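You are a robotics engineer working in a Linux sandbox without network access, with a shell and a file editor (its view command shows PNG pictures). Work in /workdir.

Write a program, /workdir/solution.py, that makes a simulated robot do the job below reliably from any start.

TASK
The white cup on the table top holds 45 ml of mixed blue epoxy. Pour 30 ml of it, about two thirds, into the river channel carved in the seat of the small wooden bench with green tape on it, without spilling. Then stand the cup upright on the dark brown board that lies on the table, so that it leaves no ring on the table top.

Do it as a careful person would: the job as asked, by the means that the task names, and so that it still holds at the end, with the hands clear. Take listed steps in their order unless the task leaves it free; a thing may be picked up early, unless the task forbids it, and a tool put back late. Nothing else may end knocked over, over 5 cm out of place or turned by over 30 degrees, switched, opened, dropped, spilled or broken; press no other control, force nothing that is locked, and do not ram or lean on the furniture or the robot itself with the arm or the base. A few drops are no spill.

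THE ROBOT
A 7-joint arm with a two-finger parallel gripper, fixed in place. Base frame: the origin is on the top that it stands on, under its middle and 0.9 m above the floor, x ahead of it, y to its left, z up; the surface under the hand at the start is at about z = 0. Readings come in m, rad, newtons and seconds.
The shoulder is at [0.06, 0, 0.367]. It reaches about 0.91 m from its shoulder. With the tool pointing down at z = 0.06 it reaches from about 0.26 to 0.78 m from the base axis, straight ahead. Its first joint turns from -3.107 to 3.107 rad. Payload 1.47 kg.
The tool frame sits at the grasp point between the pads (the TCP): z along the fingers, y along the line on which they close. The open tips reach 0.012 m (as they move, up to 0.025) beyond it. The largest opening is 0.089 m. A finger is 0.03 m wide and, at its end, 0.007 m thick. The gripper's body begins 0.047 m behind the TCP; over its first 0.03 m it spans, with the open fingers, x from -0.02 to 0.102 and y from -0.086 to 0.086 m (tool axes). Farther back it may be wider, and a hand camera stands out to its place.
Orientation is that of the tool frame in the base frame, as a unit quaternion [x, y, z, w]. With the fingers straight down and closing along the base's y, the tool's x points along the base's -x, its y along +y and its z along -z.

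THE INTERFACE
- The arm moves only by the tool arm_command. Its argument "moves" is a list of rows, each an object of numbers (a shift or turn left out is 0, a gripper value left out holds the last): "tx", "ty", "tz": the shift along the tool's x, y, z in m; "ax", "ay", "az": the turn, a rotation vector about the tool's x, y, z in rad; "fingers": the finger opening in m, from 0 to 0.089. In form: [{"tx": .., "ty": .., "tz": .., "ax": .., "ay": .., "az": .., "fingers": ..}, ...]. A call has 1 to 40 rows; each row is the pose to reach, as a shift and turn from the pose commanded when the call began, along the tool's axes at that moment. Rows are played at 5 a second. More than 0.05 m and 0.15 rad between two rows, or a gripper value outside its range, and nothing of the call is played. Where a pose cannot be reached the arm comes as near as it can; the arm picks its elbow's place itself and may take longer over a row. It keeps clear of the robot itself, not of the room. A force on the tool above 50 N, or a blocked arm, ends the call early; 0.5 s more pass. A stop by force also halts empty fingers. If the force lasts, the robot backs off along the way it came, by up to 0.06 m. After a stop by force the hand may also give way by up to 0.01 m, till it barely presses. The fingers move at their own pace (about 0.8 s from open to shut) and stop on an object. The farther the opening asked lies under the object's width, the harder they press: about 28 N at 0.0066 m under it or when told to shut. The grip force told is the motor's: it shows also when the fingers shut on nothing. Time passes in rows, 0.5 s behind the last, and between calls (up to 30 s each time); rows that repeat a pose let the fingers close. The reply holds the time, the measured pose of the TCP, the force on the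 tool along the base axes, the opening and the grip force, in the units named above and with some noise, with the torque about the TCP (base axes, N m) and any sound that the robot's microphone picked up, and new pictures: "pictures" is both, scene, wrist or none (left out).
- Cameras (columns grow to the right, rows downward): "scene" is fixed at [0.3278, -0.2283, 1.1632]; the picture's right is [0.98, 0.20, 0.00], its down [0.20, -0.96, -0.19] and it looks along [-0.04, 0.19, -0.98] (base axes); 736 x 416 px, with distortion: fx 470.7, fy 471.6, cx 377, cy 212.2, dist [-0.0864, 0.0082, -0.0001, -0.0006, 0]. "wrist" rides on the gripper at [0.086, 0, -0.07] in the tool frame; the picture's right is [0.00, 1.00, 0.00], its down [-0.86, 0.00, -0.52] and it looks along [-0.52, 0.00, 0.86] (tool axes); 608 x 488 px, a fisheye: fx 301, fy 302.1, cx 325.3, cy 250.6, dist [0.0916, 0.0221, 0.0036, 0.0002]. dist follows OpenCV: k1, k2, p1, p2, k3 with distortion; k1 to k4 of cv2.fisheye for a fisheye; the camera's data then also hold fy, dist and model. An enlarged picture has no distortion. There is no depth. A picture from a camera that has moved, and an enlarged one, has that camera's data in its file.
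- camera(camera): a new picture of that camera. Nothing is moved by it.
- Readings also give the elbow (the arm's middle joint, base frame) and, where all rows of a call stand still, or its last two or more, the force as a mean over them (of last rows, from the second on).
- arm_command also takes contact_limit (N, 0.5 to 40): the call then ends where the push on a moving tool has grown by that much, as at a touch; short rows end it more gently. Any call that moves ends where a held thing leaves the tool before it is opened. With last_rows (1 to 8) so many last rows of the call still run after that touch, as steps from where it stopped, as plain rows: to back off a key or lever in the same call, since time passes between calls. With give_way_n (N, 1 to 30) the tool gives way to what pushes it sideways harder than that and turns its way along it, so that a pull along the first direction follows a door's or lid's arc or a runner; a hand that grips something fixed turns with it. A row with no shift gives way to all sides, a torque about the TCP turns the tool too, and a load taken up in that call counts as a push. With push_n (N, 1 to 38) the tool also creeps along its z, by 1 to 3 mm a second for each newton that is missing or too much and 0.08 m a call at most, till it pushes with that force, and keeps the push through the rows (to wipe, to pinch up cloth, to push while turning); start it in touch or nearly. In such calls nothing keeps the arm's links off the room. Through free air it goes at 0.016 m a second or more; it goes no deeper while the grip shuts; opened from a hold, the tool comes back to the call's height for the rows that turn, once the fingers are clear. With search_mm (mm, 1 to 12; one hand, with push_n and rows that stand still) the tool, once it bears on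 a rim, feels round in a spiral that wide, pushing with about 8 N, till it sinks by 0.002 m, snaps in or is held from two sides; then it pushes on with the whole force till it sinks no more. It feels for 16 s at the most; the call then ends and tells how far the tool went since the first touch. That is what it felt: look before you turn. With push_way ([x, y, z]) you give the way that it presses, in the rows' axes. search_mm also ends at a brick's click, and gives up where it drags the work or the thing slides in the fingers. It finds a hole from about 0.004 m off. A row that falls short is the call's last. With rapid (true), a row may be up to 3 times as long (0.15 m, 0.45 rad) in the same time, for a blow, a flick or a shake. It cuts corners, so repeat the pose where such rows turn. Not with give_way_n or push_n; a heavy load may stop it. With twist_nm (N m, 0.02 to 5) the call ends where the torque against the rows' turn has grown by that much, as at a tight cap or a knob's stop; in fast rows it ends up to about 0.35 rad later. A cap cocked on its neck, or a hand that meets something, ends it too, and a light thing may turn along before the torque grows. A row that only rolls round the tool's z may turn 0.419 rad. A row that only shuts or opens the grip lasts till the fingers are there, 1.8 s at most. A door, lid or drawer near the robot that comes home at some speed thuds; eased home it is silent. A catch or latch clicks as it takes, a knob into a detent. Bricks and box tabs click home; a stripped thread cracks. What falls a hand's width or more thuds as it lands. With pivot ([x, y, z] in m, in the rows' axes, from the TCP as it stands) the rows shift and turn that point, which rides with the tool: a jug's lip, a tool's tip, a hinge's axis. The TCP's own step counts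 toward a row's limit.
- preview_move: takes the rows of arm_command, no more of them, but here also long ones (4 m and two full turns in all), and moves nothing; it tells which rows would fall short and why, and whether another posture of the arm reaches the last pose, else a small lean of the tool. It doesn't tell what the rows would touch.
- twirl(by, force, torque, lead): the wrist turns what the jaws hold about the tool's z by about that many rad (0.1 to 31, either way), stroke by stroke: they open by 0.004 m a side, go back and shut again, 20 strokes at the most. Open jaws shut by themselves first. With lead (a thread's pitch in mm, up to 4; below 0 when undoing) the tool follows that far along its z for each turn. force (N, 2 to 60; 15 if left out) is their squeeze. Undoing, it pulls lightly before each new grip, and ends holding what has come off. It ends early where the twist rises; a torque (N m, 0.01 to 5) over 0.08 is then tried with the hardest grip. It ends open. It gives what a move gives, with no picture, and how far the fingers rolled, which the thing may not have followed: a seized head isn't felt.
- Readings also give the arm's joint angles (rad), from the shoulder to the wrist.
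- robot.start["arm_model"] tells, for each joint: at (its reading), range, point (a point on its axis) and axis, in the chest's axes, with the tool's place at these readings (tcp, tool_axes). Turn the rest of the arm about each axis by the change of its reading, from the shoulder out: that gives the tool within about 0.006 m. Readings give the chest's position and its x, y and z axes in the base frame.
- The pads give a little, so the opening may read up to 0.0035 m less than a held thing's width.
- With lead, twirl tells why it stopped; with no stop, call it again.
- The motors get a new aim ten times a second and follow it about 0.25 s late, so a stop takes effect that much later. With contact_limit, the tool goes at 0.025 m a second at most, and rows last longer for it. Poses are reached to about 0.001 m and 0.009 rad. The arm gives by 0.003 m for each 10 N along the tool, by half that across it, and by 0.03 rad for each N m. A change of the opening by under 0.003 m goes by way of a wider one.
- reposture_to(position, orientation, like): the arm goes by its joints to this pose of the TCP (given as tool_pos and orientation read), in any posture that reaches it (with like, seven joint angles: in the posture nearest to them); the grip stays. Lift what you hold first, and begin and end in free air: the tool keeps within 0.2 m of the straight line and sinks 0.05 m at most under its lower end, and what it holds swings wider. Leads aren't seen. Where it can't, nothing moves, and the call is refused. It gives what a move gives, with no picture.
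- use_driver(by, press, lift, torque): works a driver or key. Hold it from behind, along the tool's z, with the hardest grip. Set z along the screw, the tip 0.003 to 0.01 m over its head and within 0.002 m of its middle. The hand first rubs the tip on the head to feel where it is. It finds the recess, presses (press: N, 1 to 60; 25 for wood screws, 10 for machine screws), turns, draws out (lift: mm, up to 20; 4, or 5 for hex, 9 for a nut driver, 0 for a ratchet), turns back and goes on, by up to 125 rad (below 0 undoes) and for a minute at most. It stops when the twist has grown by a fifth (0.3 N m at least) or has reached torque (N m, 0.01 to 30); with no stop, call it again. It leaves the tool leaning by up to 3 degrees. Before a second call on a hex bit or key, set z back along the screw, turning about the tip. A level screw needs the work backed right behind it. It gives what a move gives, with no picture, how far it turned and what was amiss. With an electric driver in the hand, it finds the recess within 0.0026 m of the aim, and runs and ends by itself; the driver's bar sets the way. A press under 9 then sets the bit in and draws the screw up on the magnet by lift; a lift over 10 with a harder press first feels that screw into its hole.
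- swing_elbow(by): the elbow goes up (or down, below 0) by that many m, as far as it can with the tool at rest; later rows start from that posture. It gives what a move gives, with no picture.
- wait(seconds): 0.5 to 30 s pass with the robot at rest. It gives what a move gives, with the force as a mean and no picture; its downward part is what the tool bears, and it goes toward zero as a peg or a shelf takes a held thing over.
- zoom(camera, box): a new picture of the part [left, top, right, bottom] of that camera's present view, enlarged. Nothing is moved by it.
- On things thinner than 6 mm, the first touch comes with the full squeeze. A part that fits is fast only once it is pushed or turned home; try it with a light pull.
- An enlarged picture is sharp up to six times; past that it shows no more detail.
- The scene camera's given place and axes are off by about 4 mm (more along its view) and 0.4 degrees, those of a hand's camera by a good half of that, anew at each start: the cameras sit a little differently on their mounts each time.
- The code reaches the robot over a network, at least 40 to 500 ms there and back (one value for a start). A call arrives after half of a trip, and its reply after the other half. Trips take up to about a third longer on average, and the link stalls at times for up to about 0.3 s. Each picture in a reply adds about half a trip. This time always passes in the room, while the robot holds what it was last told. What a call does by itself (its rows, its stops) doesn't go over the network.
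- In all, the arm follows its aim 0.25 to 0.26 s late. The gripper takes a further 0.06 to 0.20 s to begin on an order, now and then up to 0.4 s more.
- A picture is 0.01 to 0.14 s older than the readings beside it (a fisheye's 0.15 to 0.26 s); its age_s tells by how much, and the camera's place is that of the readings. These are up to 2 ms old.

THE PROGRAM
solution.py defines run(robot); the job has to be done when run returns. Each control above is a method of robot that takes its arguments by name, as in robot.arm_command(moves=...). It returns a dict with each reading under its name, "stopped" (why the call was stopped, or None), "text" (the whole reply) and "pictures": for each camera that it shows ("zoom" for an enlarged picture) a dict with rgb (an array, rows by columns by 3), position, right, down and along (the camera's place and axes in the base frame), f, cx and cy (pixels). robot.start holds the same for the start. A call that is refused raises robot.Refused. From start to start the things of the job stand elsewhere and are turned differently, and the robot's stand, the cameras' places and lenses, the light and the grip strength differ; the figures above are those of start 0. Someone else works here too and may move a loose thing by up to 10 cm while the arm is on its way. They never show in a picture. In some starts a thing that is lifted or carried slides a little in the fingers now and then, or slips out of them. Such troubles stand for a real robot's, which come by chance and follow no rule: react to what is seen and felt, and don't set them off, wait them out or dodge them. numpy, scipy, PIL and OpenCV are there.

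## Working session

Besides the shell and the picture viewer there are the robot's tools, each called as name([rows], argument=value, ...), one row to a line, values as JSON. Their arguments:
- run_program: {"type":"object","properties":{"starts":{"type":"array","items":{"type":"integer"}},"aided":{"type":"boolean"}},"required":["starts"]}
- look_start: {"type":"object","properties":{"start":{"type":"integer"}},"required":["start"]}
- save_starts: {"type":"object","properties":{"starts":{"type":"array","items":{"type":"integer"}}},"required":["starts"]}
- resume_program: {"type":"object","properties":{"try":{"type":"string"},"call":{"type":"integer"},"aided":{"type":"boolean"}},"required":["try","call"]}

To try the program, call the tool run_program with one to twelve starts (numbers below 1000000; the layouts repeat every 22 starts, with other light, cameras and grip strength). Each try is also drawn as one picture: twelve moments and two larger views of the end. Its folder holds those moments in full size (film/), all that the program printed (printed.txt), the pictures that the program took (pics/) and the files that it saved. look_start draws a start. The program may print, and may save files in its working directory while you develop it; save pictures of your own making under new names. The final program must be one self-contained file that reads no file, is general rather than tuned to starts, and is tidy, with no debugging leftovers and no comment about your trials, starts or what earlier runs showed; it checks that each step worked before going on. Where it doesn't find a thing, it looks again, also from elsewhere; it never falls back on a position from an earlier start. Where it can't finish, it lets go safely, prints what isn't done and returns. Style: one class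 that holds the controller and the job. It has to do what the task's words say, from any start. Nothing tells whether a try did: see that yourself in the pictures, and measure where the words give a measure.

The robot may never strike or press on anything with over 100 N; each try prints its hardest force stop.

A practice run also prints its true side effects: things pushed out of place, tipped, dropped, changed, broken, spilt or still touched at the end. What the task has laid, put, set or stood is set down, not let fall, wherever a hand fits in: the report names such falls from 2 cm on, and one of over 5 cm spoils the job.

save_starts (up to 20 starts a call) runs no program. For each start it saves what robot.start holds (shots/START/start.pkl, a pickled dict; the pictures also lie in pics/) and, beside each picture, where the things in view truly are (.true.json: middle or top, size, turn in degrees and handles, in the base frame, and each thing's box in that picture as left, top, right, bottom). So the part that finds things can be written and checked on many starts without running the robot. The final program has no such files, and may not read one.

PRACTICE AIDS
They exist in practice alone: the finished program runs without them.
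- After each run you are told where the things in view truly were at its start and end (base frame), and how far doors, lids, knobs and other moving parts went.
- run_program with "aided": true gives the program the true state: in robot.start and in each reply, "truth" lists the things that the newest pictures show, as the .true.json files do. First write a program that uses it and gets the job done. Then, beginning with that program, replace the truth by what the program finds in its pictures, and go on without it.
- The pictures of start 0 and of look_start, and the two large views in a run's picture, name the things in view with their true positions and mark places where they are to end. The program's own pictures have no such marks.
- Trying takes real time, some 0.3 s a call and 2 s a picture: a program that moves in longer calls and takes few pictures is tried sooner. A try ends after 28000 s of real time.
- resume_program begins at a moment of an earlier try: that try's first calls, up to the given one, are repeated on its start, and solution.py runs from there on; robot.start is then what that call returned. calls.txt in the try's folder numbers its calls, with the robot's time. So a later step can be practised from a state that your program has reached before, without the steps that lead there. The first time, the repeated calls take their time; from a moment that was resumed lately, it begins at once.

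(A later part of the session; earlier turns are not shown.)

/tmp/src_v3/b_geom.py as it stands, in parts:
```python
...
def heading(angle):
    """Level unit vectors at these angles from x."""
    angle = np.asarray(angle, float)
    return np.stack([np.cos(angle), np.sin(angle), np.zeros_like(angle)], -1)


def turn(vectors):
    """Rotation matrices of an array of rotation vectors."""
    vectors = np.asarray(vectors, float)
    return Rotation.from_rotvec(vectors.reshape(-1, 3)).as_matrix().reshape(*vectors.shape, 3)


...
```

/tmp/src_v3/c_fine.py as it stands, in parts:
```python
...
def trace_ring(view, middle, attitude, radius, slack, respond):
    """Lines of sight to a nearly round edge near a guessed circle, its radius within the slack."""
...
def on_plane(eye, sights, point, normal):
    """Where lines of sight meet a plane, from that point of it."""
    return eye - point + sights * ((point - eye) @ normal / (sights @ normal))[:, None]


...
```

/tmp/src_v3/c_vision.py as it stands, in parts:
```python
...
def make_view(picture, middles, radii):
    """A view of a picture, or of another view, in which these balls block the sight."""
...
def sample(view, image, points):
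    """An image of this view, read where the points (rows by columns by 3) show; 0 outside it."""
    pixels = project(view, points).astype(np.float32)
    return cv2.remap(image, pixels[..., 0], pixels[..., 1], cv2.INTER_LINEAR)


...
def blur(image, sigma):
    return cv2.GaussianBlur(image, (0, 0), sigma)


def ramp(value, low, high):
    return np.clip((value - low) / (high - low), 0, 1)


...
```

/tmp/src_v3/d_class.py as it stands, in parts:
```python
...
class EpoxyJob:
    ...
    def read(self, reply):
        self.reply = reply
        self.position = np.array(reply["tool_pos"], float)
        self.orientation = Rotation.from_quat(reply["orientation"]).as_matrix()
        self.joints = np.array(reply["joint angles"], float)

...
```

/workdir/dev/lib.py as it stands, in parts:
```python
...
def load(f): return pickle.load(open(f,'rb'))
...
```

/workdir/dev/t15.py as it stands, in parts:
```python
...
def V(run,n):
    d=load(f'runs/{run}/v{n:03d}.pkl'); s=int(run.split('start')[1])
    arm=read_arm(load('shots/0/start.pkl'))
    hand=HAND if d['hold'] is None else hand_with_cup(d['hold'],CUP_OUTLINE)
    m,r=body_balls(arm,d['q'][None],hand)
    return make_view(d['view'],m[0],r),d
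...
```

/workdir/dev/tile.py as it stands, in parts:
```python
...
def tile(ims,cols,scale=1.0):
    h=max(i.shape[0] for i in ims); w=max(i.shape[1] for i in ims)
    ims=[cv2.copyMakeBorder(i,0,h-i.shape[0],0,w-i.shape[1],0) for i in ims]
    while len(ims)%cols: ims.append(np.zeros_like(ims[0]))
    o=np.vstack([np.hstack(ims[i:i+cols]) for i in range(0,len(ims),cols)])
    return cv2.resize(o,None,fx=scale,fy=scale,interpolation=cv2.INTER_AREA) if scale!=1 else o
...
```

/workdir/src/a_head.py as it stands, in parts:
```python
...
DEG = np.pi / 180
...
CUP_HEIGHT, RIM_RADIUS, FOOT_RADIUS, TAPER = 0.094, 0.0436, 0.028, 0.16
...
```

```bash
cd /workdir; ls dev runs; cat dev/h1.py dev/x7.py dev/x10.py dev/x11.py dev/t15.py dev/t25.py dev/t33.py dev/snaps.py; cat /tmp/sub.py
```

```text
dev:
base.py
cam.py
exp_pour1.py
h1.py
kin.py
lib.py
mont.py
snaps.py
t1.py
t10.py
t11.py
t12.py
t13.py
t14.py
t15.py
t16.py
t17.py
t18.py
t19.py
t2.py
t20.py
t21.py
t22.py
t23.py
t24.py
t25.py
t3.py
t30.py
t31.py
t32.py
t33.py
t4.py
t5.py
t6.py
t7.py
t8.py
t9.py
tile.py
tp.py
x1.py
x10.py
x11.py
x12.py
x2.py
x3.py
x4.py
x5.py
x6.py
x7.py
x8.py
x9.py

runs:
003_start0
004_start9
005_start11
006_start5
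007_start5
008_start5
009_start5
010_start9
011_start3
012_start3
013_start3
014_start1
014_start3
014_start5
014_start9
015_start0
015_start18
015_start5
016_start0
016_start1
016_start10
016_start11
016_start12
016_start2
016_start3
016_start4
016_start6
016_start7
016_start8
016_start9
017_start0
017_start12
017_start2
017_start6
018_start0
018_start1
018_start10
018_start12
018_start13
018_start14
018_start15
018_start6
019_start16
019_start17
019_start18
019_start19
019_start2
019_start20
019_start21
019_start3
019_start4
019_start5
019_start7
019_start8
020_start0
020_start10
020_start12
020_start14
020_start20
020_start22
020_start23
020_start24
020_start25
020_start4
020_start6
020_start8
021_start2
021_start21
021_start3
021_start4
021_start5
021_start8
022_start1
022_start12
022_start2
022_start3
022_start4
022_start5
023_start12
023_start14
023_start5
024_start0
024_start10
024_start12
024_start14
024_start20
024_start6
024_start8
025_start0
025_start10
025_start12
025_start14
025_start20
025_start6
025_start8
026_start0
026_start10
026_start12
026_start14
026_start20
026_start6
026_start8


# ---- development hooks
import pickle, time, traceback
SAY = open('say.txt', 'w') if __name__ != 'solution' or __import__('os').getcwd() != '/workdir' else None


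class Spy:
    loud = True

    def __init__(self, robot):
        self.robot, self.start, self.Refused, self.truth, self.n, self.t = robot, robot.start, robot.Refused, {}, 0, 0
        self.log, self.gap, self.name = open('log.txt', 'w'), 1, 'start'
        self.note(robot.start)

    def note(self, r):
        for t in r.get('truth') or []:
            self.truth[t['name']] = t
        self.t = r.get('time_s', self.t)
        for l in r.get('text', '').split('\n'):
            if 'heard' in l: print('   !!', self.n, l)
        if 'finger_gap' in r:
            if self.log: self.log.write(f"{self.n} {self.t} {self.name} gap {r['finger_gap']} f {r['grip_force']} pos {r['tool_pos']} F {r['ft_force']} {[(t['centre'], t['tilt']) for t in r.get('truth') or [] if 'cup' in t['name']]}\n"); self.log.flush()
            if self.loud and 0.05 < r['finger_gap'] < self.gap - 0.00055 < 0.08 and self.name != 'grip': print('   !! slide', self.n, self.t, self.gap, r['finger_gap'], r['grip_force'])
            self.gap = r['finger_gap']
        if self.loud and r.get('stopped') and 'as much as was asked' not in r['stopped']: print('   !! stopped', self.n, r['stopped'][:60])

    def __getattr__(self, name):
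        def call(**k):
            self.n += 1; self.name = 'grip' if 'fingers' in k.get('moves', [{}])[0] else name
            r = getattr(self.robot, name)(**k)
            self.note(r)
            return r
        return call


def _err(j):
    T = j.robot.truth; o = ''
    def e(p, t, per):
        d = rotate(about_z(-t[2]), np.r_[(p - t)[:2], 0]) * 1000
        return f"{d[0]:.1f} {d[1]:.1f} {wrap(per * (p[2] - t[2])) / per / DEG:.1f}"
    if 'mixing cup' in T:
        t = T['mixing cup']
        if j.hold is not None:
            f, a = j.cup_pose(); o += f" held {np.round((f + a[:, 2] * .047 - t['centre']) * 1000, 1)} tilt {np.degrees(np.arccos(min(a[2, 2], 1))):.1f}/{t['tilt']}"
        elif j.cup is not None:
            o += f" cup {np.round((j.cup + UP * .047 - t['centre']) * 1000, 1)}"
    if 'model bench' in T and j.bench is not None:
        t = T['model bench']; o += ' bench ' + e(j.bench, np.r_[t['centre'][:2], t['yaw'] * DEG], 1)
    if 'walnut offcut' in T and j.board is not None:
        t = T['walnut offcut']; o += ' board ' + e(j.board, np.r_[t['centre'][:2], (t['yaw'] + 90) * DEG], 2)
    return o


class Dev(EpoxyJob):
    def say(self, what):
        print(f"[{self.robot.n:3d} {self.robot.t:6.1f}] {what} | gap {self.reply['finger_gap']} f {self.reply['grip_force']} |{_err(self)}", file=SAY, flush=True)

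    def look(self, camera, box=None):
        v = super().look(camera, box)
        pickle.dump({'view': {k: x for k, x in v.items() if k not in ('log', 'clear')}, 'pos': self.position, 'R': self.orientation, 'q': self.joints,
                     'hold': self.hold, 'bench': self.bench, 'board': self.board, 'cup': self.cup, 'volume': self.volume, 'truth': dict(self.robot.truth), 'camera': camera, 'box': box},
                    open(f'v{self.robot.n:03d}.pkl', 'wb'))
        return v

    def look_round(self, *n):
        super().look_round(*n); self.say(f'look_round {n} lost {self.lost} off {np.round(np.array(self.camera_offsets) * 1000, 1)}')

    def go_above_cup(self):
        p = super().go_above_cup()
        self.say(f"above total {p['total']:.2f} cost {p['cost']:.2f} pitch {p['pitch'] / DEG:.0f} facing {p['facing'] / DEG:.0f} dq {np.round(self.joints - p['above'], 2)}"); return p

    def centre_cup(self):
        old = self.cup; self.cup = c = super().centre_cup(); self.say('centre_cup'); self.cup = old; return c

    def gauge_cup(self, base=None):
        r = super().gauge_cup(base)
        self.say(f"gauge {r:.2f} full {self.full_reading or 0:.2f} hold {np.round(self.hold[0] * 1000, 1)} up {np.round(self.hold[1][2], 3)} sq {(width_at(self.hold) - self.reply['finger_gap']) * 1000:.1f}"); return r

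    def sits_still(self, view):
        r = super().sits_still(view)
        self.say(f"still {r} {np.round((self.mark_rim(view) - self.rim_mark) * 1000, 1)}")
        if not r: print('   !! not still', self.robot.n)
        return r

    def grip(self, opening):
        g = self.reply['finger_gap'], self.reply['grip_force']
        super().grip(opening); self.say(f'grip {opening:.4f}')
        if opening < SHUT: print('   !! tighten', self.robot.n, g, f'sq {(width_at(self.hold) - g[0]) * 1000:.1f}', f'{opening:.4f}', self.reply['finger_gap'], self.reply['grip_force'])

    def check_board(self):
        n = self.robot.n + 1; old = self.board
        super().check_board(); self.say(f"check_board {'wrist' if n == self.robot.n else 'hidden' if old is self.board else 'scene'}")

    def measure_content(self):
        super().measure_content(); self.say(f'VOLUME {self.volume:.1f}')

    def go_over_bench(self):
        o = super().go_over_bench()
        self.say(f"over cost {o['cost']:.2f} share {o['share']} side {(o['way'] - o['facing']) / DEG:.0f} dq {np.round(self.joints - o['upright'], 2)}"); return o

    def take_aim(self, view):
        super().take_aim(view); self.say('aim')

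    def tilt(self, option, start, end, swing):
        super().tilt(option, start, end, swing)
        if swing < 0.01: self.say(f'tilt {end / DEG:.1f}')

    def set_down(self, spot, facing):
        self.say(f'set_down {np.round(spot, 4)}'); super().set_down(spot, facing); self.say('down')

    def right_cup(self):
        print('   at', [f'{f.name}:{f.lineno}' for f in traceback.extract_tb(__import__('sys').exc_info()[2])]); super().right_cup(); self.say('recovered')


def run(robot):
    j = Dev(Spy(robot)); j.run(); j.say('end')


class Weigh(Dev):
    def weigh(self):
        f = []
        for _ in range(16):
            self.pause(30); f.append(self.reply['mean force'][2])
        return np.mean(f)

    def set_down(self, spot, facing):
        w = self.weigh()
        super().set_down(spot, facing)
        z = self.weigh()
        print(f'WEIGH {z - w:.3f} N (zero {z:.3f}) = {45 - (0.557 - (z - w)) / 0.0112:.1f} ml; gauge {self.volume:.1f} full {self.full_reading}')


def run(robot):
    j = Weigh(Spy(robot)); j.run(); j.say('end')


class Stress(Dev):
    def truth_cup(self):
        v = self.look('wrist'); t = self.robot.truth['mixing cup']
        return v, np.array(t['centre']), t['tilt']

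    def close_on_cup(self, hold, facing):
        self.cup = self.truth_cup()[1] * (1, 1, 0) + self.cup[2] * UP
        self.move(tool_for(hold, self.cup, about_z(facing)), stride=0.003)
        self.hold = hold; self.snap('open'); self.hold = None
        self.grip(SHUT); self.hold = hold; self.snap('shut')

    def snap(self, what):
        v, c, tilt = self.truth_cup()
        foot, att = self.cup_pose()
        self.look_closer(v, foot + 0.02 * att[:, 2] + ring(0.04, 0))
        o = np.round(((c - foot) @ att - 0.047 * UP) * 1000)
        s = f"{what} {o} t{tilt} f{self.reply['grip_force']}"
        self.say(s)
        if not hasattr(self, 'last') or np.abs(o - self.last).max() > 2: print(self.robot.n, s); self.last = o

    def move(self, path, **k):
        for _ in range(3):
            stopped = self.try_move(path, **k); self.check_grip()
            if not stopped: return
            print('stopped', self.robot.n, stopped[:50]); path = np.reshape(path[0], (-1, 3)), np.reshape(path[1], (-1, 3, 3))
            i = np.linalg.norm(path[0] - self.position, axis=1).argmin(); path = path[0][i:], path[1][i:]

    def run(self):
        self.robot.loud = False
        self.take_cup(); self.snap('lifted')
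        for k in range(3):
            o = self.pour_options(self.joints, self.hold, *self.carrying())[0]
            self.carry(o['foot'], o['facing']); self.snap('bench')
            self.tilt(o, 0, 45 * DEG, 0.08); self.look('wrist')
            self.tilt(o, 45 * DEG, 0, 0.08); self.pause(2); self.snap('untilted')
            p = self.place_options(self.joints, self.hold, *self.carrying())[0]
            self.carry(p['foot'], p['facing']); self.snap('board')
            f = np.array([p['facing']])
            if k == 0:
                self.move(lift_path(self.hold, p['foot'][None], f, [0.06]), stride=0.03); self.snap('low')
                self.move(lift_path(self.hold, p['foot'][None], f, [CARRY_HEIGHT]), stride=0.03)
        print('kept')


def run(robot):
    try: Stress(Spy(robot)).run()
    except (RuntimeError, IndexError) as e: print('END', e)


SHUT = 0.076


class Light(Stress):
    def check_grip(self):
        if self.hold is not None and self.reply['grip_force'] < 0.6:
            self.snap('slack')
            if self.robot.truth['mixing cup']['centre'][2] < self.position[2] - 0.05: raise RuntimeError('dropped')


def run(robot):
    j = Light(Spy(robot))
    try: j.run()
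    except (RuntimeError, IndexError) as e: print('END', j.robot.n, e)
exec(open('dev/lib.py').read())
def V(run,n):
    d=load(f'runs/{run}/v{n:03d}.pkl'); s=int(run.split('start')[1])
    arm=read_arm(load('shots/0/start.pkl'))
    hand=HAND if d['hold'] is None else hand_with_cup(d['hold'],CUP_OUTLINE)
    m,r=body_balls(arm,d['q'][None],hand)
    return make_view(d['view'],m[0],r),d
def draw_board(v,place,least=14):
    rec={}
    global fit_outline
    orig=fit_outline
    def spy(view,place,points,normals,heights,respond):
        r=orig(view,place,points,normals,heights,respond); rec.update(r=r,points=points,heights=heights); return r
    fit_outline=spy; res=fit_board(v,place,least); fit_outline=orig
    im=(v['rgb'][:,:,::-1]*(0.6+0.4*v['clear'][...,None])).astype(np.uint8); p,seen,found=rec['r']
    for u,s,f in zip(project(v,on_thing(p,rec['points'],rec['heights'])),seen,found):
        cv2.circle(im,tuple(np.rint(u).astype(int)),2,(0,255,0) if f else (0,0,255) if s else (128,128,128),-1)
    print(res,seen.sum(),found.sum()); return im
if __name__=='__main__':
  ims=[]
  for run,n in (('015_start0',55),('015_start0',57),('015_start0',144),('015_start5',57),('015_start5',60),('015_start18',57)):
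    v,d=V(run,n); ims.append(draw_board(v,d['board']))
  cv2.imwrite('out/a.png',tile(ims,3,1))
exec(open('dev/t15.py').read().split("if __name__")[0])
def dots(im,v,s,col):
    if len(s):
        for u in project(v,v['position']+s*0.1): cv2.circle(im,tuple(np.rint(u).astype(int)),1,col,-1)
def gauge(run,n):
    v,d=V(run,n); c,_=V(run,n+1)
    hold=d['hold']; att=d['R']@hold[1].T; foot=d['pos']-att@hold[0]
    level,radius=pool_of(d['volume'])
    rim=trace_rim(v,foot+CUP_HEIGHT*att[:,2],att)
    middle=pool_middle(v,foot+level*att[:,2],d['volume'])
    pool=trace_pool(c,middle,about_z(np.arctan2(-att[0,1],att[1,1])),radius,0.005)
    im=v['rgb'][:,:,::-1].copy(); dots(im,v,rim,(0,0,255)); dots(im,v,pool,(0,255,0))
    ic=c['rgb'][:,:,::-1].copy(); dots(ic,c,pool,(0,255,0))
    r=fit_cup(v['position'],rim,pool,foot,att,d['volume']) if min(len(rim),len(pool))>10 else None
    print(run,n,len(rim),len(pool),None if r is None else (np.round(r[0]-foot,4),round(r[2],1),round(r[3],2)))
    return [cv2.resize(im,(608,488)),cv2.resize(ic,(608,488))]
if __name__=='__main__':
    ims=[]
    for a in sys.argv[1:]:
        run,n=a.split(':'); ims+=gauge(run,int(n))
    cv2.imwrite('out/a.png',tile(ims,4,0.75))
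exec(open('dev/t15.py').read().split("def draw_board")[0])
ims=[]
for a in sys.argv[1:]:
    r,n=a.split(':'); v,d=V(r,int(n))
    att=d['R']@d['hold'][1].T; foot=d['pos']-att@d['hold'][0]
    t=d['truth']['mixing cup']; print(a,np.round((np.array(t['centre'])-foot-0.047*att[:,2])@att*1000,1),t['tilt'],np.round((v['position']-foot)@att*1000,1))
    ang=np.arange(720)*0.5*DEG; off=np.arange(-100,60)*0.0001
    P=foot+CUP_HEIGHT*att[:,2]+(heading(ang)@att.T)[None]*(RIM_RADIUS+off)[:,None,None]
    im=sample(v,v['rgb'],P)[::-1,:,::-1].copy(); im[59,::8]=(0,0,255)
    ims.append(cv2.resize(im,None,fx=2,fy=1.3))
cv2.imwrite('out/a.png',np.vstack(ims))
import sys,re,glob
for d in sorted(glob.glob(f'runs/{sys.argv[1]}_start*'),key=lambda d:int(d.split('start')[1])):
    o=[];last=None;t=open(d+'/say.txt').read()
    for m in re.finditer(r'\] (shut|lifted|bench|untilted|board|low|slack) \[(.*?)\] t(\d+) f([\d.]+)',t):
        v=[int(float(x)) for x in m.group(2).split()]+[int(m.group(3))]
        if last is None or max(abs(a-b) for a,b in zip(v,last))>1: o.append(f"{m.group(1)[0]}({v[0]},{v[2]},{v[3]}° f{m.group(4)})"); last=v
        else: o.append('.')
    print(d.split('_')[1],re.findall(r'pitch \d+',t),' '.join(o))
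def sub(path, old, new):
    s=open(path).read(); assert s.count(old)==1, (path, old, s.count(old)); open(path,'w').write(s.replace(old,new))
```

```bash
cd /workdir; cat dev/t32.py dev/lib.py; ls runs/025_start0; cat runs/025_start0/say.txt | cut -c1-170; python3 dev/snaps.py 026; cat dev/x12.py
```

```text
import sys,pickle,cv2,numpy as np
sys.path.insert(0,'dev'); from tile import tile
ims=[]
for a in sys.argv[2:]:
    r,n=a.split(':')
    im=pickle.load(open(f'runs/{r}/v{int(n):03d}.pkl','rb'))['view']['rgb'][:,:,::-1].copy()
    s=min(608/im.shape[1],488/im.shape[0]); im=cv2.resize(im,None,fx=s,fy=s,interpolation=cv2.INTER_AREA)
    cv2.putText(im,a,(5,20),0,0.6,(0,255,255),2); ims.append(im)
cv2.imwrite('out/a.png',tile(ims,int(sys.argv[1])))
import pickle,sys,json,time,glob,os
exec(''.join(open(f).read() for f in ('src/a_head.py','src/b_geom.py','src/c_vision.py','src/c_fine.py')),globals())
sys.path.insert(0,'dev')
from tile import tile
np.set_printoptions(precision=4,suppress=True,linewidth=200)
def load(f): return pickle.load(open(f,'rb'))
def truth(s):
    T={x['name']:x for f in ('scene','wrist') for x in json.load(open(f'shots/{s%22}/pics/000_{f}.true.json'))['things']}
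    return (np.array(T['mixing cup']['centre'][:2]),np.r_[T['model bench']['centre'][:2],T['model bench']['yaw']*DEG],
      np.r_[T['walnut offcut']['centre'][:2],(T['walnut offcut']['yaw']+90)*DEG])
def err(p,t,period=1):
    d=rotate(about_z(-t[2]),np.r_[(p-t)[:2],0])*1000
    return f"{d[0]:5.1f} {d[1]:5.1f} {wrap(period*(p[2]-t[2]))/period/DEG:4.1f}"
calls.txt
film
film.png
log.txt
pics
printed.txt
say.txt
solution.py
v001.pkl
v002.pkl
v004.pkl
v005.pkl
v007.pkl
v008.pkl
v010.pkl
v012.pkl
v013.pkl
v015.pkl
v016.pkl
v019.pkl
v020.pkl
v022.pkl
v023.pkl
v025.pkl
v028.pkl
v029.pkl
v031.pkl
v032.pkl
v034.pkl
v035.pkl
v038.pkl
v039.pkl
v041.pkl
v044.pkl
v045.pkl
v047.pkl
v048.pkl
v050.pkl
v051.pkl
v053.pkl
v056.pkl
v057.pkl
v059.pkl
v060.pkl
[  2    0.0] look_round ('cup', 'bench', 'board') lost set() off [-0.2] | gap 0.0888 f 0.2 | cup [-0.3 -0.9  0. ] bench -3.8 -0.7 -0.2 board -0.5 0.5 0.4
[  3   17.0] above total 6.09 cost 4.01 pitch 16 facing -33 dq [-0.05 -0.    0.05  0.   -0.01  0.01  0.  ] | gap 0.0888 f 0.0 | cup [-0.3 -0.9  0. ] bench -3.8 -0.7 -0.2 
[  5   17.0] look_round ('cup', 'bench', 'board') lost set() off [-0.2  1.2] | gap 0.0888 f 0.0 | cup [ 2.3 -3.3  0. ] bench -3.8 -0.7 -0.2 board -6.5 -0.6 0.8
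[  8   25.6] centre_cup | gap 0.0888 f 0.1 | cup [ 1.1 -1.   0. ] bench -3.8 -0.7 -0.2 board -6.5 -0.6 0.8
[ 13   35.6] open [-0.  0.  0.] t0 f0.1 | gap 0.0888 f 0.1 | held [-0.  -0.1 -0.2] tilt 0.2/0 bench -3.8 -0.7 -0.2 board -6.5 -0.6 0.8
[ 14   37.9] grip 0.0760 | gap 0.0769 f 2.0 | cup [0. 0. 0.] bench -3.8 -0.7 -0.2 board -6.5 -0.6 0.8
[ 16   37.9] shut [-0. -0. -0.] t0 f2.0 | gap 0.0769 f 2.0 | held [ 0.3 -0.1  0.3] tilt 0.2/0 bench -3.8 -0.7 -0.2 board -6.5 -0.6 0.8
[ 20   43.1] lifted [ 1. -0. -1.] t2 f1.5 | gap 0.0762 f 1.5 | held [-0.6  0.6  0.7] tilt 0.1/2 bench -3.8 -0.7 -0.2 board -6.5 -0.6 0.8
[ 23   49.9] bench [ 1. -0. -1.] t2 f1.5 | gap 0.0769 f 1.5 | held [1.  0.3 1.1] tilt 0.3/2 bench -3.8 -0.7 -0.2 board -6.5 -0.6 0.8
[ 29   59.5] untilted [ 1.  0. -1.] t2 f1.9 | gap 0.0769 f 1.9 | held [0.4 0.7 0.6] tilt 0.3/2 bench -3.8 -0.7 -0.2 board -6.5 -0.6 0.8
[ 32   65.3] board [ 1.  0. -1.] t2 f2.1 | gap 0.0769 f 2.1 | held [-0.6  0.4  0.8] tilt 0.3/2 bench -3.8 -0.7 -0.2 board -6.5 -0.6 0.8
[ 35   68.2] low [-0.  0. -1.] t5 f1.4 | gap 0.0769 f 1.4 | held [ 0.1 -0.3  1.4] tilt 0.4/5 bench -3.8 -0.7 -0.2 board -6.5 -0.6 0.8
[ 39   76.9] bench [ 0. -0. -1.] t8 f1.5 | gap 0.0769 f 1.5 | held [-0.6  1.1  2.1] tilt 0.2/8 bench -3.8 -0.7 -0.2 board -6.5 -0.6 0.8
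[ 45   86.3] untilted [-0.  1. -2.] t9 f1.6 | gap 0.0769 f 1.6 | held [-0.3  0.4  1.8] tilt 0.2/9 bench -3.8 -0.7 -0.2 board -6.5 -0.6 0.8
[ 48   92.0] board [ 0.  0. -1.] t9 f2.3 | gap 0.0769 f 2.3 | held [-0.3 -0.8  1.1] tilt 0.1/9 bench -3.8 -0.7 -0.2 board -6.5 -0.6 0.8
[ 51   97.9] bench [-0.  0. -1.] t9 f1.6 | gap 0.0769 f 1.6 | held [-0.1  0.2  1.4] tilt 0.2/9 bench -3.8 -0.7 -0.2 board -6.5 -0.6 0.8
[ 57  107.3] untilted [ 0.  0. -1.] t9 f2.0 | gap 0.0769 f 2.0 | held [-0.   0.3  1.2] tilt 0.1/9 bench -3.8 -0.7 -0.2 board -6.5 -0.6 0.8
[ 60  113.4] board [ 2.  1. -2.] t11 f1.4 | gap 0.0768 f 1.4 | held [-1.4  1.3  2.2] tilt 0.1/11 bench -3.8 -0.7 -0.2 board -6.5 -0.6 0.8
start0 ['pitch 37'] s(-1,0,0° f2.8) . . . . l(1,-1,2° f2.1) . . . b(11,-7,8° f1.0) . .
start6 ['pitch 37'] 
start8 ['pitch 37'] 
start10 ['pitch 37'] 
start12 ['pitch 37'] 
start14 ['pitch 37'] 
start20 ['pitch 37'] 
PITCHES = np.array([45, 37]) * DEG
STANDOFF = 0.07
```

```bash
cd /workdir; python3 dev/t32.py 3 025_start0:12 025_start0:15 025_start6:15 025_start10:15 025_start12:15 025_start14:15
```

```text
(no output)
```

View /workdir/out/a.png

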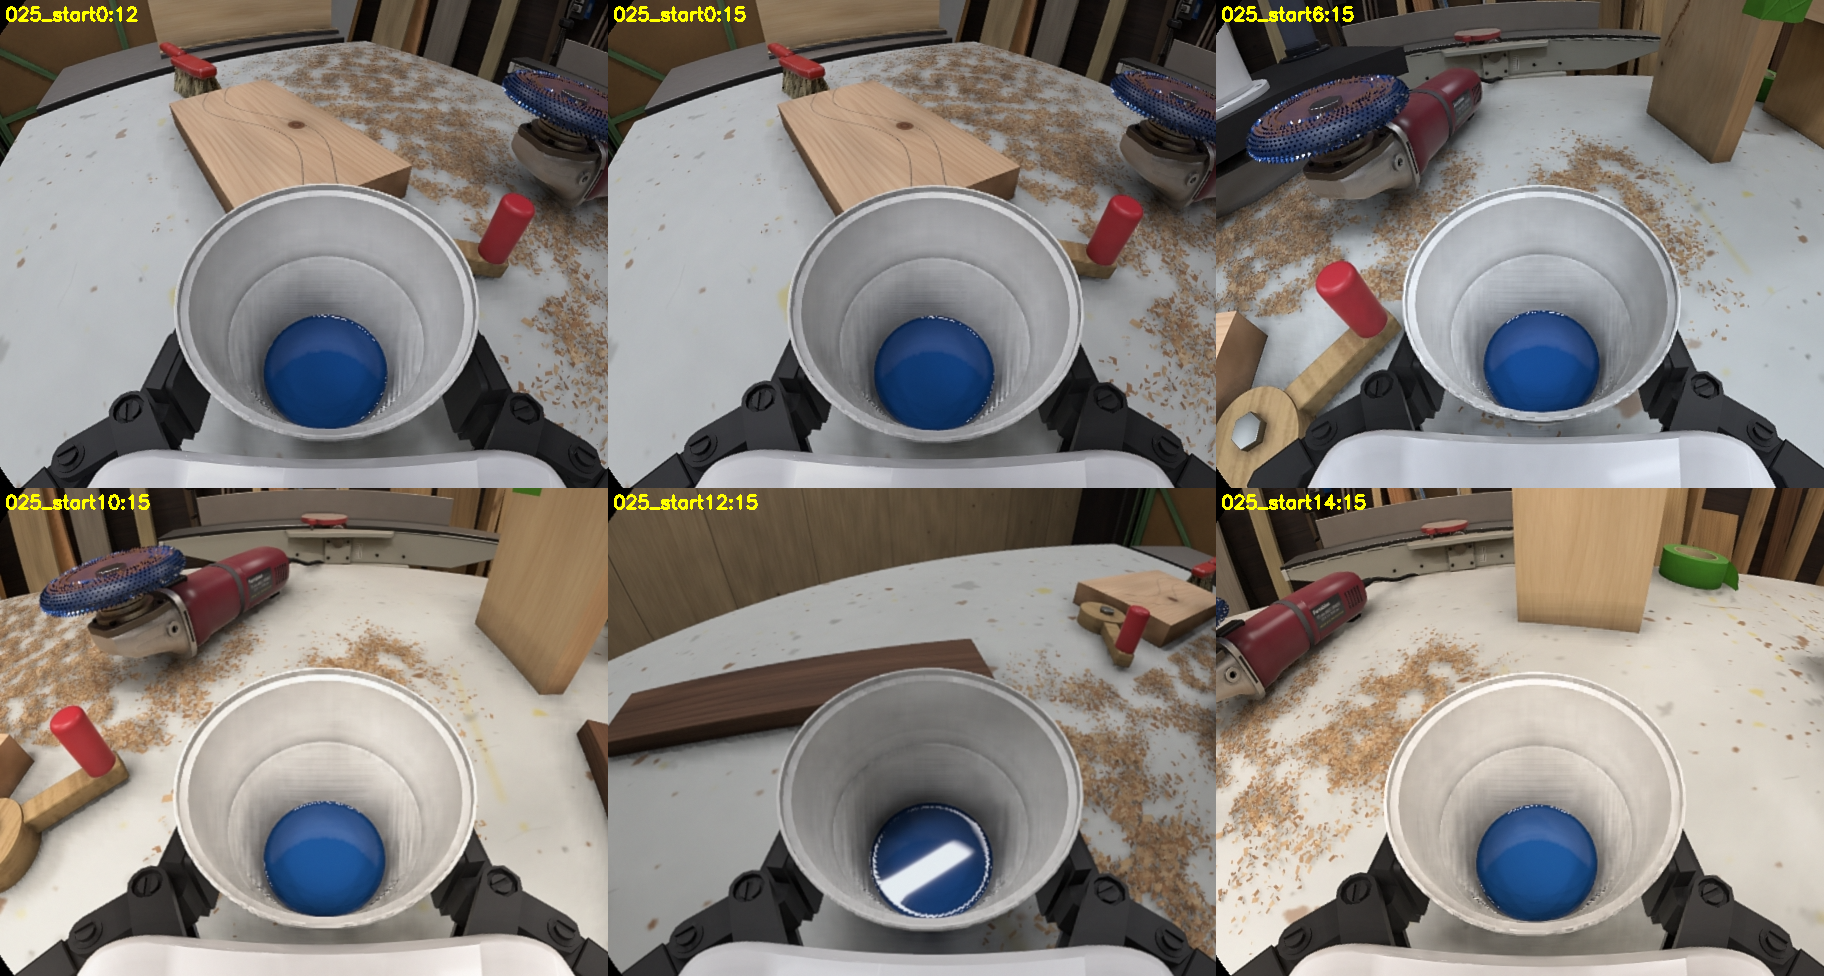

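```bash
cd /workdir; cp -r src /tmp/src_v4; cat > dev/t34.py <<'EOF'
exec(open('dev/t15.py').read().split("def draw_board")[0])
RIM_EDGES = ((0, 0, 0.5), (0.00154, 0.0015, 0.5), (0.00225, 0.00235, -0.4), (0.00296, 0.0032, 0.4), (0.0044, 0.0032, -0.4))
def trace_rim(view, middle, attitude):
    log = blur(view["log"], 0.8)
    def respond(across):
        slope = abs(ndimage.gaussian_filter1d(sample(view, log, across), 1.5, 1, order=1)).mean(-1)
        edges = slope / (slope + 0.01)
        outward = across[:, -1] - across[:, 0]; outward/=np.linalg.norm(outward,axis=1,keepdims=True)
        sight = across[:, across.shape[1]//2] - view["position"]
        slant = (sight*outward).sum(1) / -(sight @ attitude[:, 2])
        cols=np.arange(across.shape[1])
        return sum(w * np.take_along_axis(edges, (cols - np.rint((a + d * slant[:, None]) / 0.0001).astype(int)).clip(0,cols[-1]), 1) for a, d, w in RIM_EDGES)
    return trace_ring(view, middle, attitude, RIM_RADIUS, 0.005, respond)
def fit_rim(eye, rim, mouth, att, oval=0):
    def pose(x): return mouth + x[:3], att @ turn([x[3], x[4], 0])
    def mis(x):
        m, a = pose(x); lip = on_plane(eye, rim, m, a[:, 2]) @ a
        return np.linalg.norm(lip[:, :2] / (1, 1 - oval), axis=1) - RIM_RADIUS
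    x = np.zeros(5)
    for loss in ("soft_l1", "cauchy"): x = least_squares(mis, x, loss=loss, f_scale=0.00015, x_scale="jac", gtol=None).x
    return *pose(x), x, mis(x)
if __name__=='__main__':
  acc={}
  ims=[]
  for r in sorted(glob.glob('runs/02[456]_*')):
    r=r[5:]
    for n in (12,):
        if not os.path.exists(f'runs/{r}/v{n:03d}.pkl'): continue
        v,d=V(r,n)
        if d['hold'] is None: continue
        att=d['R']@d['hold'][1].T; foot=d['pos']-att@d['hold'][0]
        rim=trace_rim(v,foot+CUP_HEIGHT*att[:,2],att)
        m,a,x,mis=fit_rim(v['position'],rim,foot+CUP_HEIGHT*att[:,2],att)
        print(r,n,len(rim),np.round(x[:3]@att*1000,1),np.round(x[3:]/DEG,1),(abs(mis)<0.0004).sum(),f'{np.median(abs(mis))*1000:.2f}')
        ang=np.arange(360)*DEG; off=np.arange(-110,40)*0.0001
        P=m+(heading(ang)@a.T)[:,None]*(RIM_RADIUS+off)[None,:,None]
        sl=abs(ndimage.gaussian_filter1d(sample(v,blur(v['log'],0.8),P),1.5,1,order=1)).mean(-1)
        acc.setdefault(r[:3]=='026',[]).append((sl/(sl+0.01),sample(v,v['log'],P).mean(-1),(v['position']-m)@a))
  for k,l in acc.items():
    e=np.mean([x[0] for x in l],0).T[::-1]; g=np.mean([x[1]-np.median(x[1]) for x in l],0).T[::-1]
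    print(k,np.mean([x[2] for x in l],0))
    ims+= [cv2.resize((e*300).clip(0,255).astype(np.uint8),None,fx=4,fy=2),cv2.resize((128+g*250).clip(0,255).astype(np.uint8),None,fx=4,fy=2)]
  cv2.imwrite('out/a.png',np.vstack(ims))
EOF
python3 dev/t34.py
```

```text
024_start0 12 120 [ 0.4 -0.  -2.2] [-0.4 -0.5] 112 0.12
024_start10 12 120 [0.1 0.  1.1] [ 0.3 -0.1] 113 0.13
024_start12 12 120 [-2.7 -0.1  1. ] [0.1 0. ] 99 0.14
024_start14 12 120 [-2.2  0.  -0.3] [0.6 0.6] 112 0.11
024_start20 12 120 [-2.2  0.9  0.1] [ 0.3 -0.3] 110 0.12
024_start6 12 120 [ 5.5  1.4 -4.7] [-0.3 -0.6] 111 0.11
024_start8 12 120 [-4.  -1.   0.4] [0.6 0.7] 113 0.13
025_start0 12 119 [ 0.9  0.1 -1.2] [-0.2 -0.4] 112 0.11
025_start10 12 120 [-1.  -0.3  0.9] [ 0.5 -0.2] 108 0.16
025_start12 12 120 [-1.6 -0.   1.2] [0.2 0. ] 106 0.16
025_start14 12 120 [-1.6 -0.1 -0.3] [0.5 0.5] 109 0.10
025_start20 12 120 [-2.5  1.6  0.4] [ 0.2 -0.3] 112 0.11
025_start6 12 120 [ 5.9  0.6 -5.3] [-0.1 -1. ] 111 0.09
025_start8 12 120 [-4.6 -0.7  0. ] [0.4 0.6] 116 0.15
026_start0 12 116 [-2.4 -0.6 -0.8] [-0.   1.6] 105 0.10
False [-0.0521 -0.001   0.0662]
True [-0.0185  0.0004  0.0788]
```

View /workdir/out/a.png

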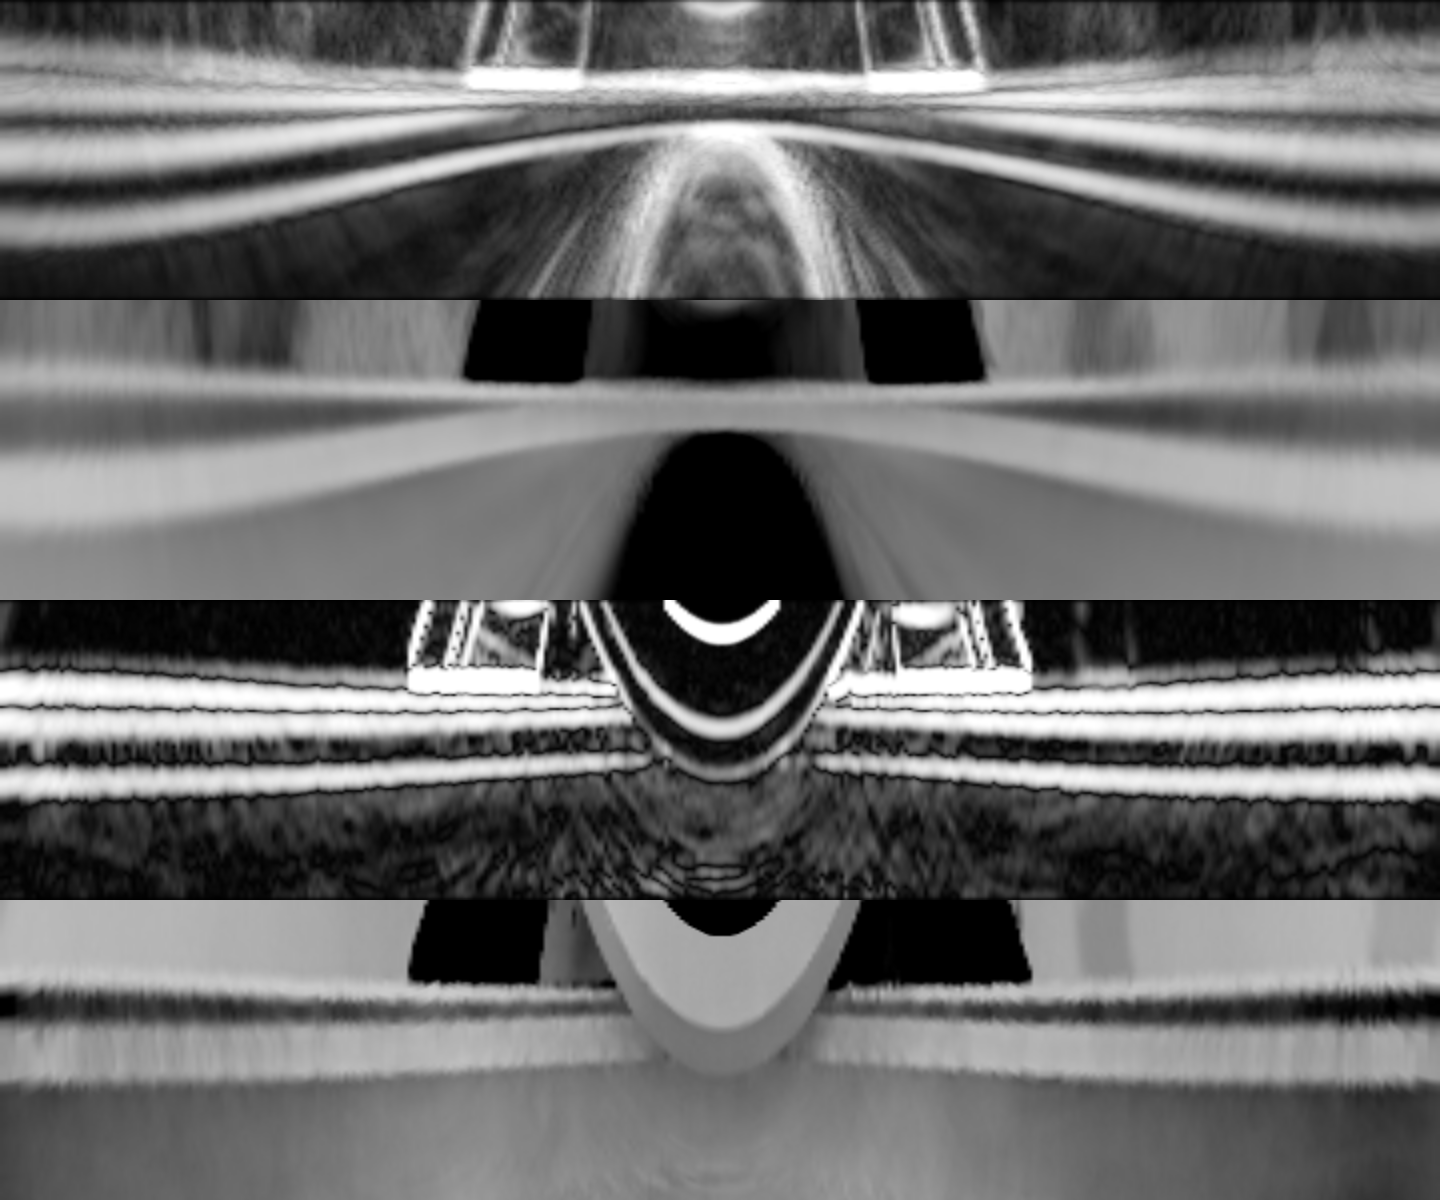

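```bash
cd /workdir; cat > dev/t35.py <<'EOF'
exec(open('dev/lib.py').read())
ims=[]
for s in (0,6,8,12):
    st=load(f'shots/{s}/start.pkl'); ims.append(cv2.resize(st['pictures']['wrist']['rgb'][240:,:,::-1],None,fx=1.5,fy=1.5))
cv2.imwrite('out/b.png',tile(ims,2))
EOF
python3 dev/t35.py
```

```text
(no output)
```

View /workdir/out/b.png

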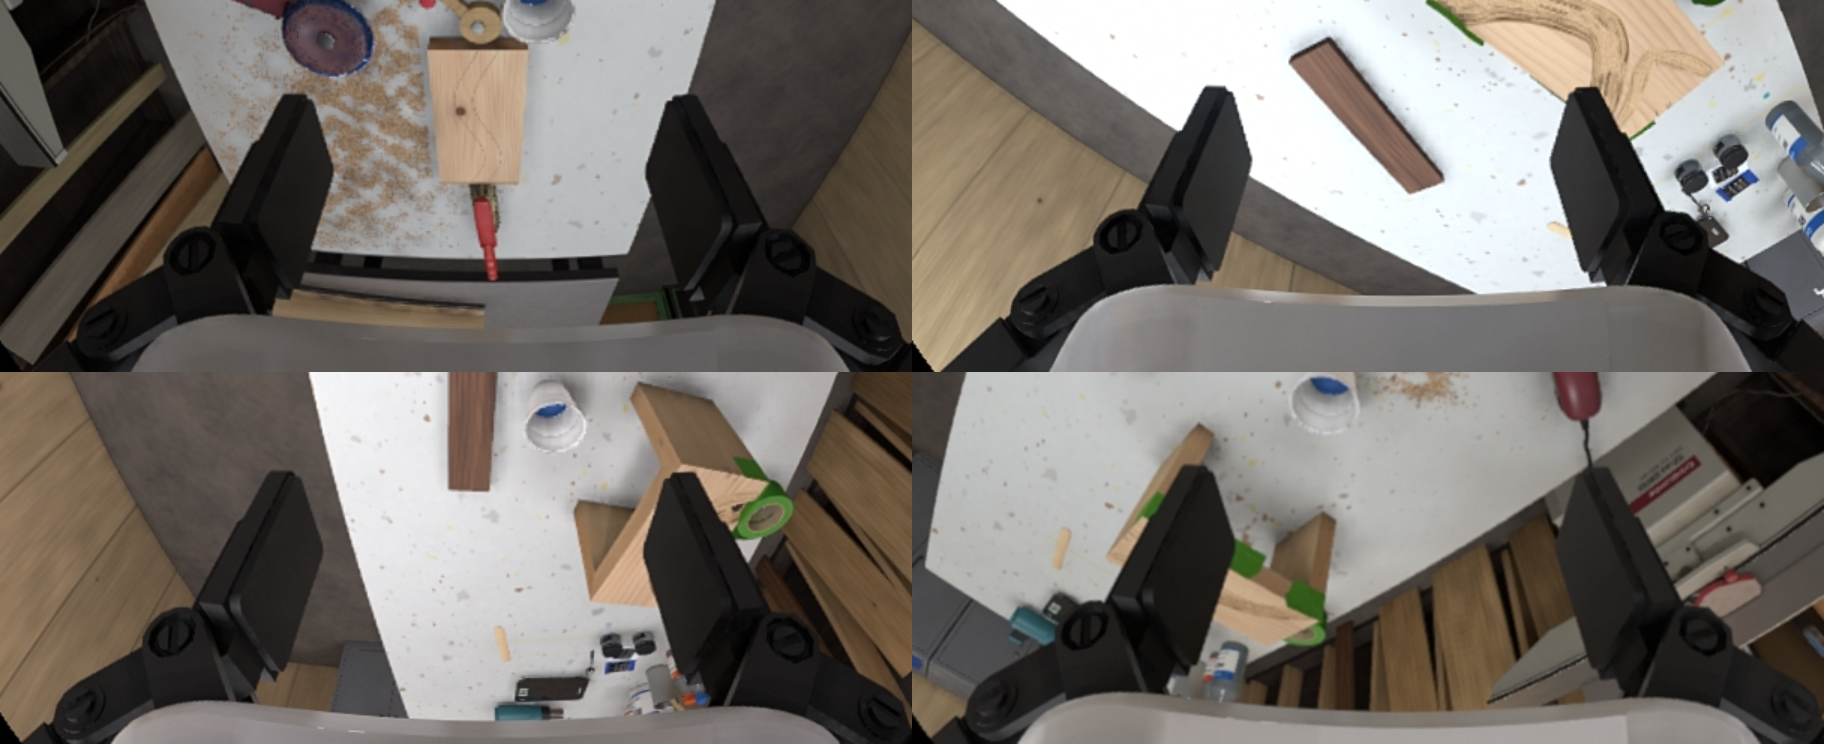

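```bash
cd /workdir; cat > dev/t36.py <<'EOF'
exec(open('dev/lib.py').read())
# fingers on the plane y = +-0.0444, mean over all shots
acc=[];top=[]
for s in range(40):
    st=load(f'shots/{s}/start.pkl'); v=make_view(st['pictures']['wrist'],np.zeros((0,3)),np.zeros(0))
    R=Rotation.from_quat(st['orientation']).as_matrix(); p=np.array(st['tool_pos'])
    dark=1 - ramp(blur(v["log"], 0.7).max(-1), np.log(50), np.log(100)).astype(np.float32)
    z,x=np.meshgrid(np.arange(-0.05,0.03,0.0001),np.arange(0.03,-0.03,-0.0001))
    for side in (-1,1):
        acc.append(sample(v,dark,p+np.stack([x,side*0.0444+0*x,z],-1)@R.T))
    z,y=np.meshgrid(np.arange(-0.05,0.03,0.0001),np.arange(0.08,0.02,-0.0001))
    for side in (-1,1):
        top.append(sample(v,dark,p+np.stack([0.015+0*y,side*y,z],-1)@R.T))
ims=[]
for a in (acc,top):
    m=np.mean(a,0); im=cv2.cvtColor((255-255*m).astype(np.uint8),cv2.COLOR_GRAY2BGR)
    im[::50,::4]=(0,0,255); im[::4,::50]=(0,0,255); ims.append(im)
cv2.imwrite('out/a.png',np.hstack(ims))
EOF
python3 dev/t36.py
```

```text
(no output)
```

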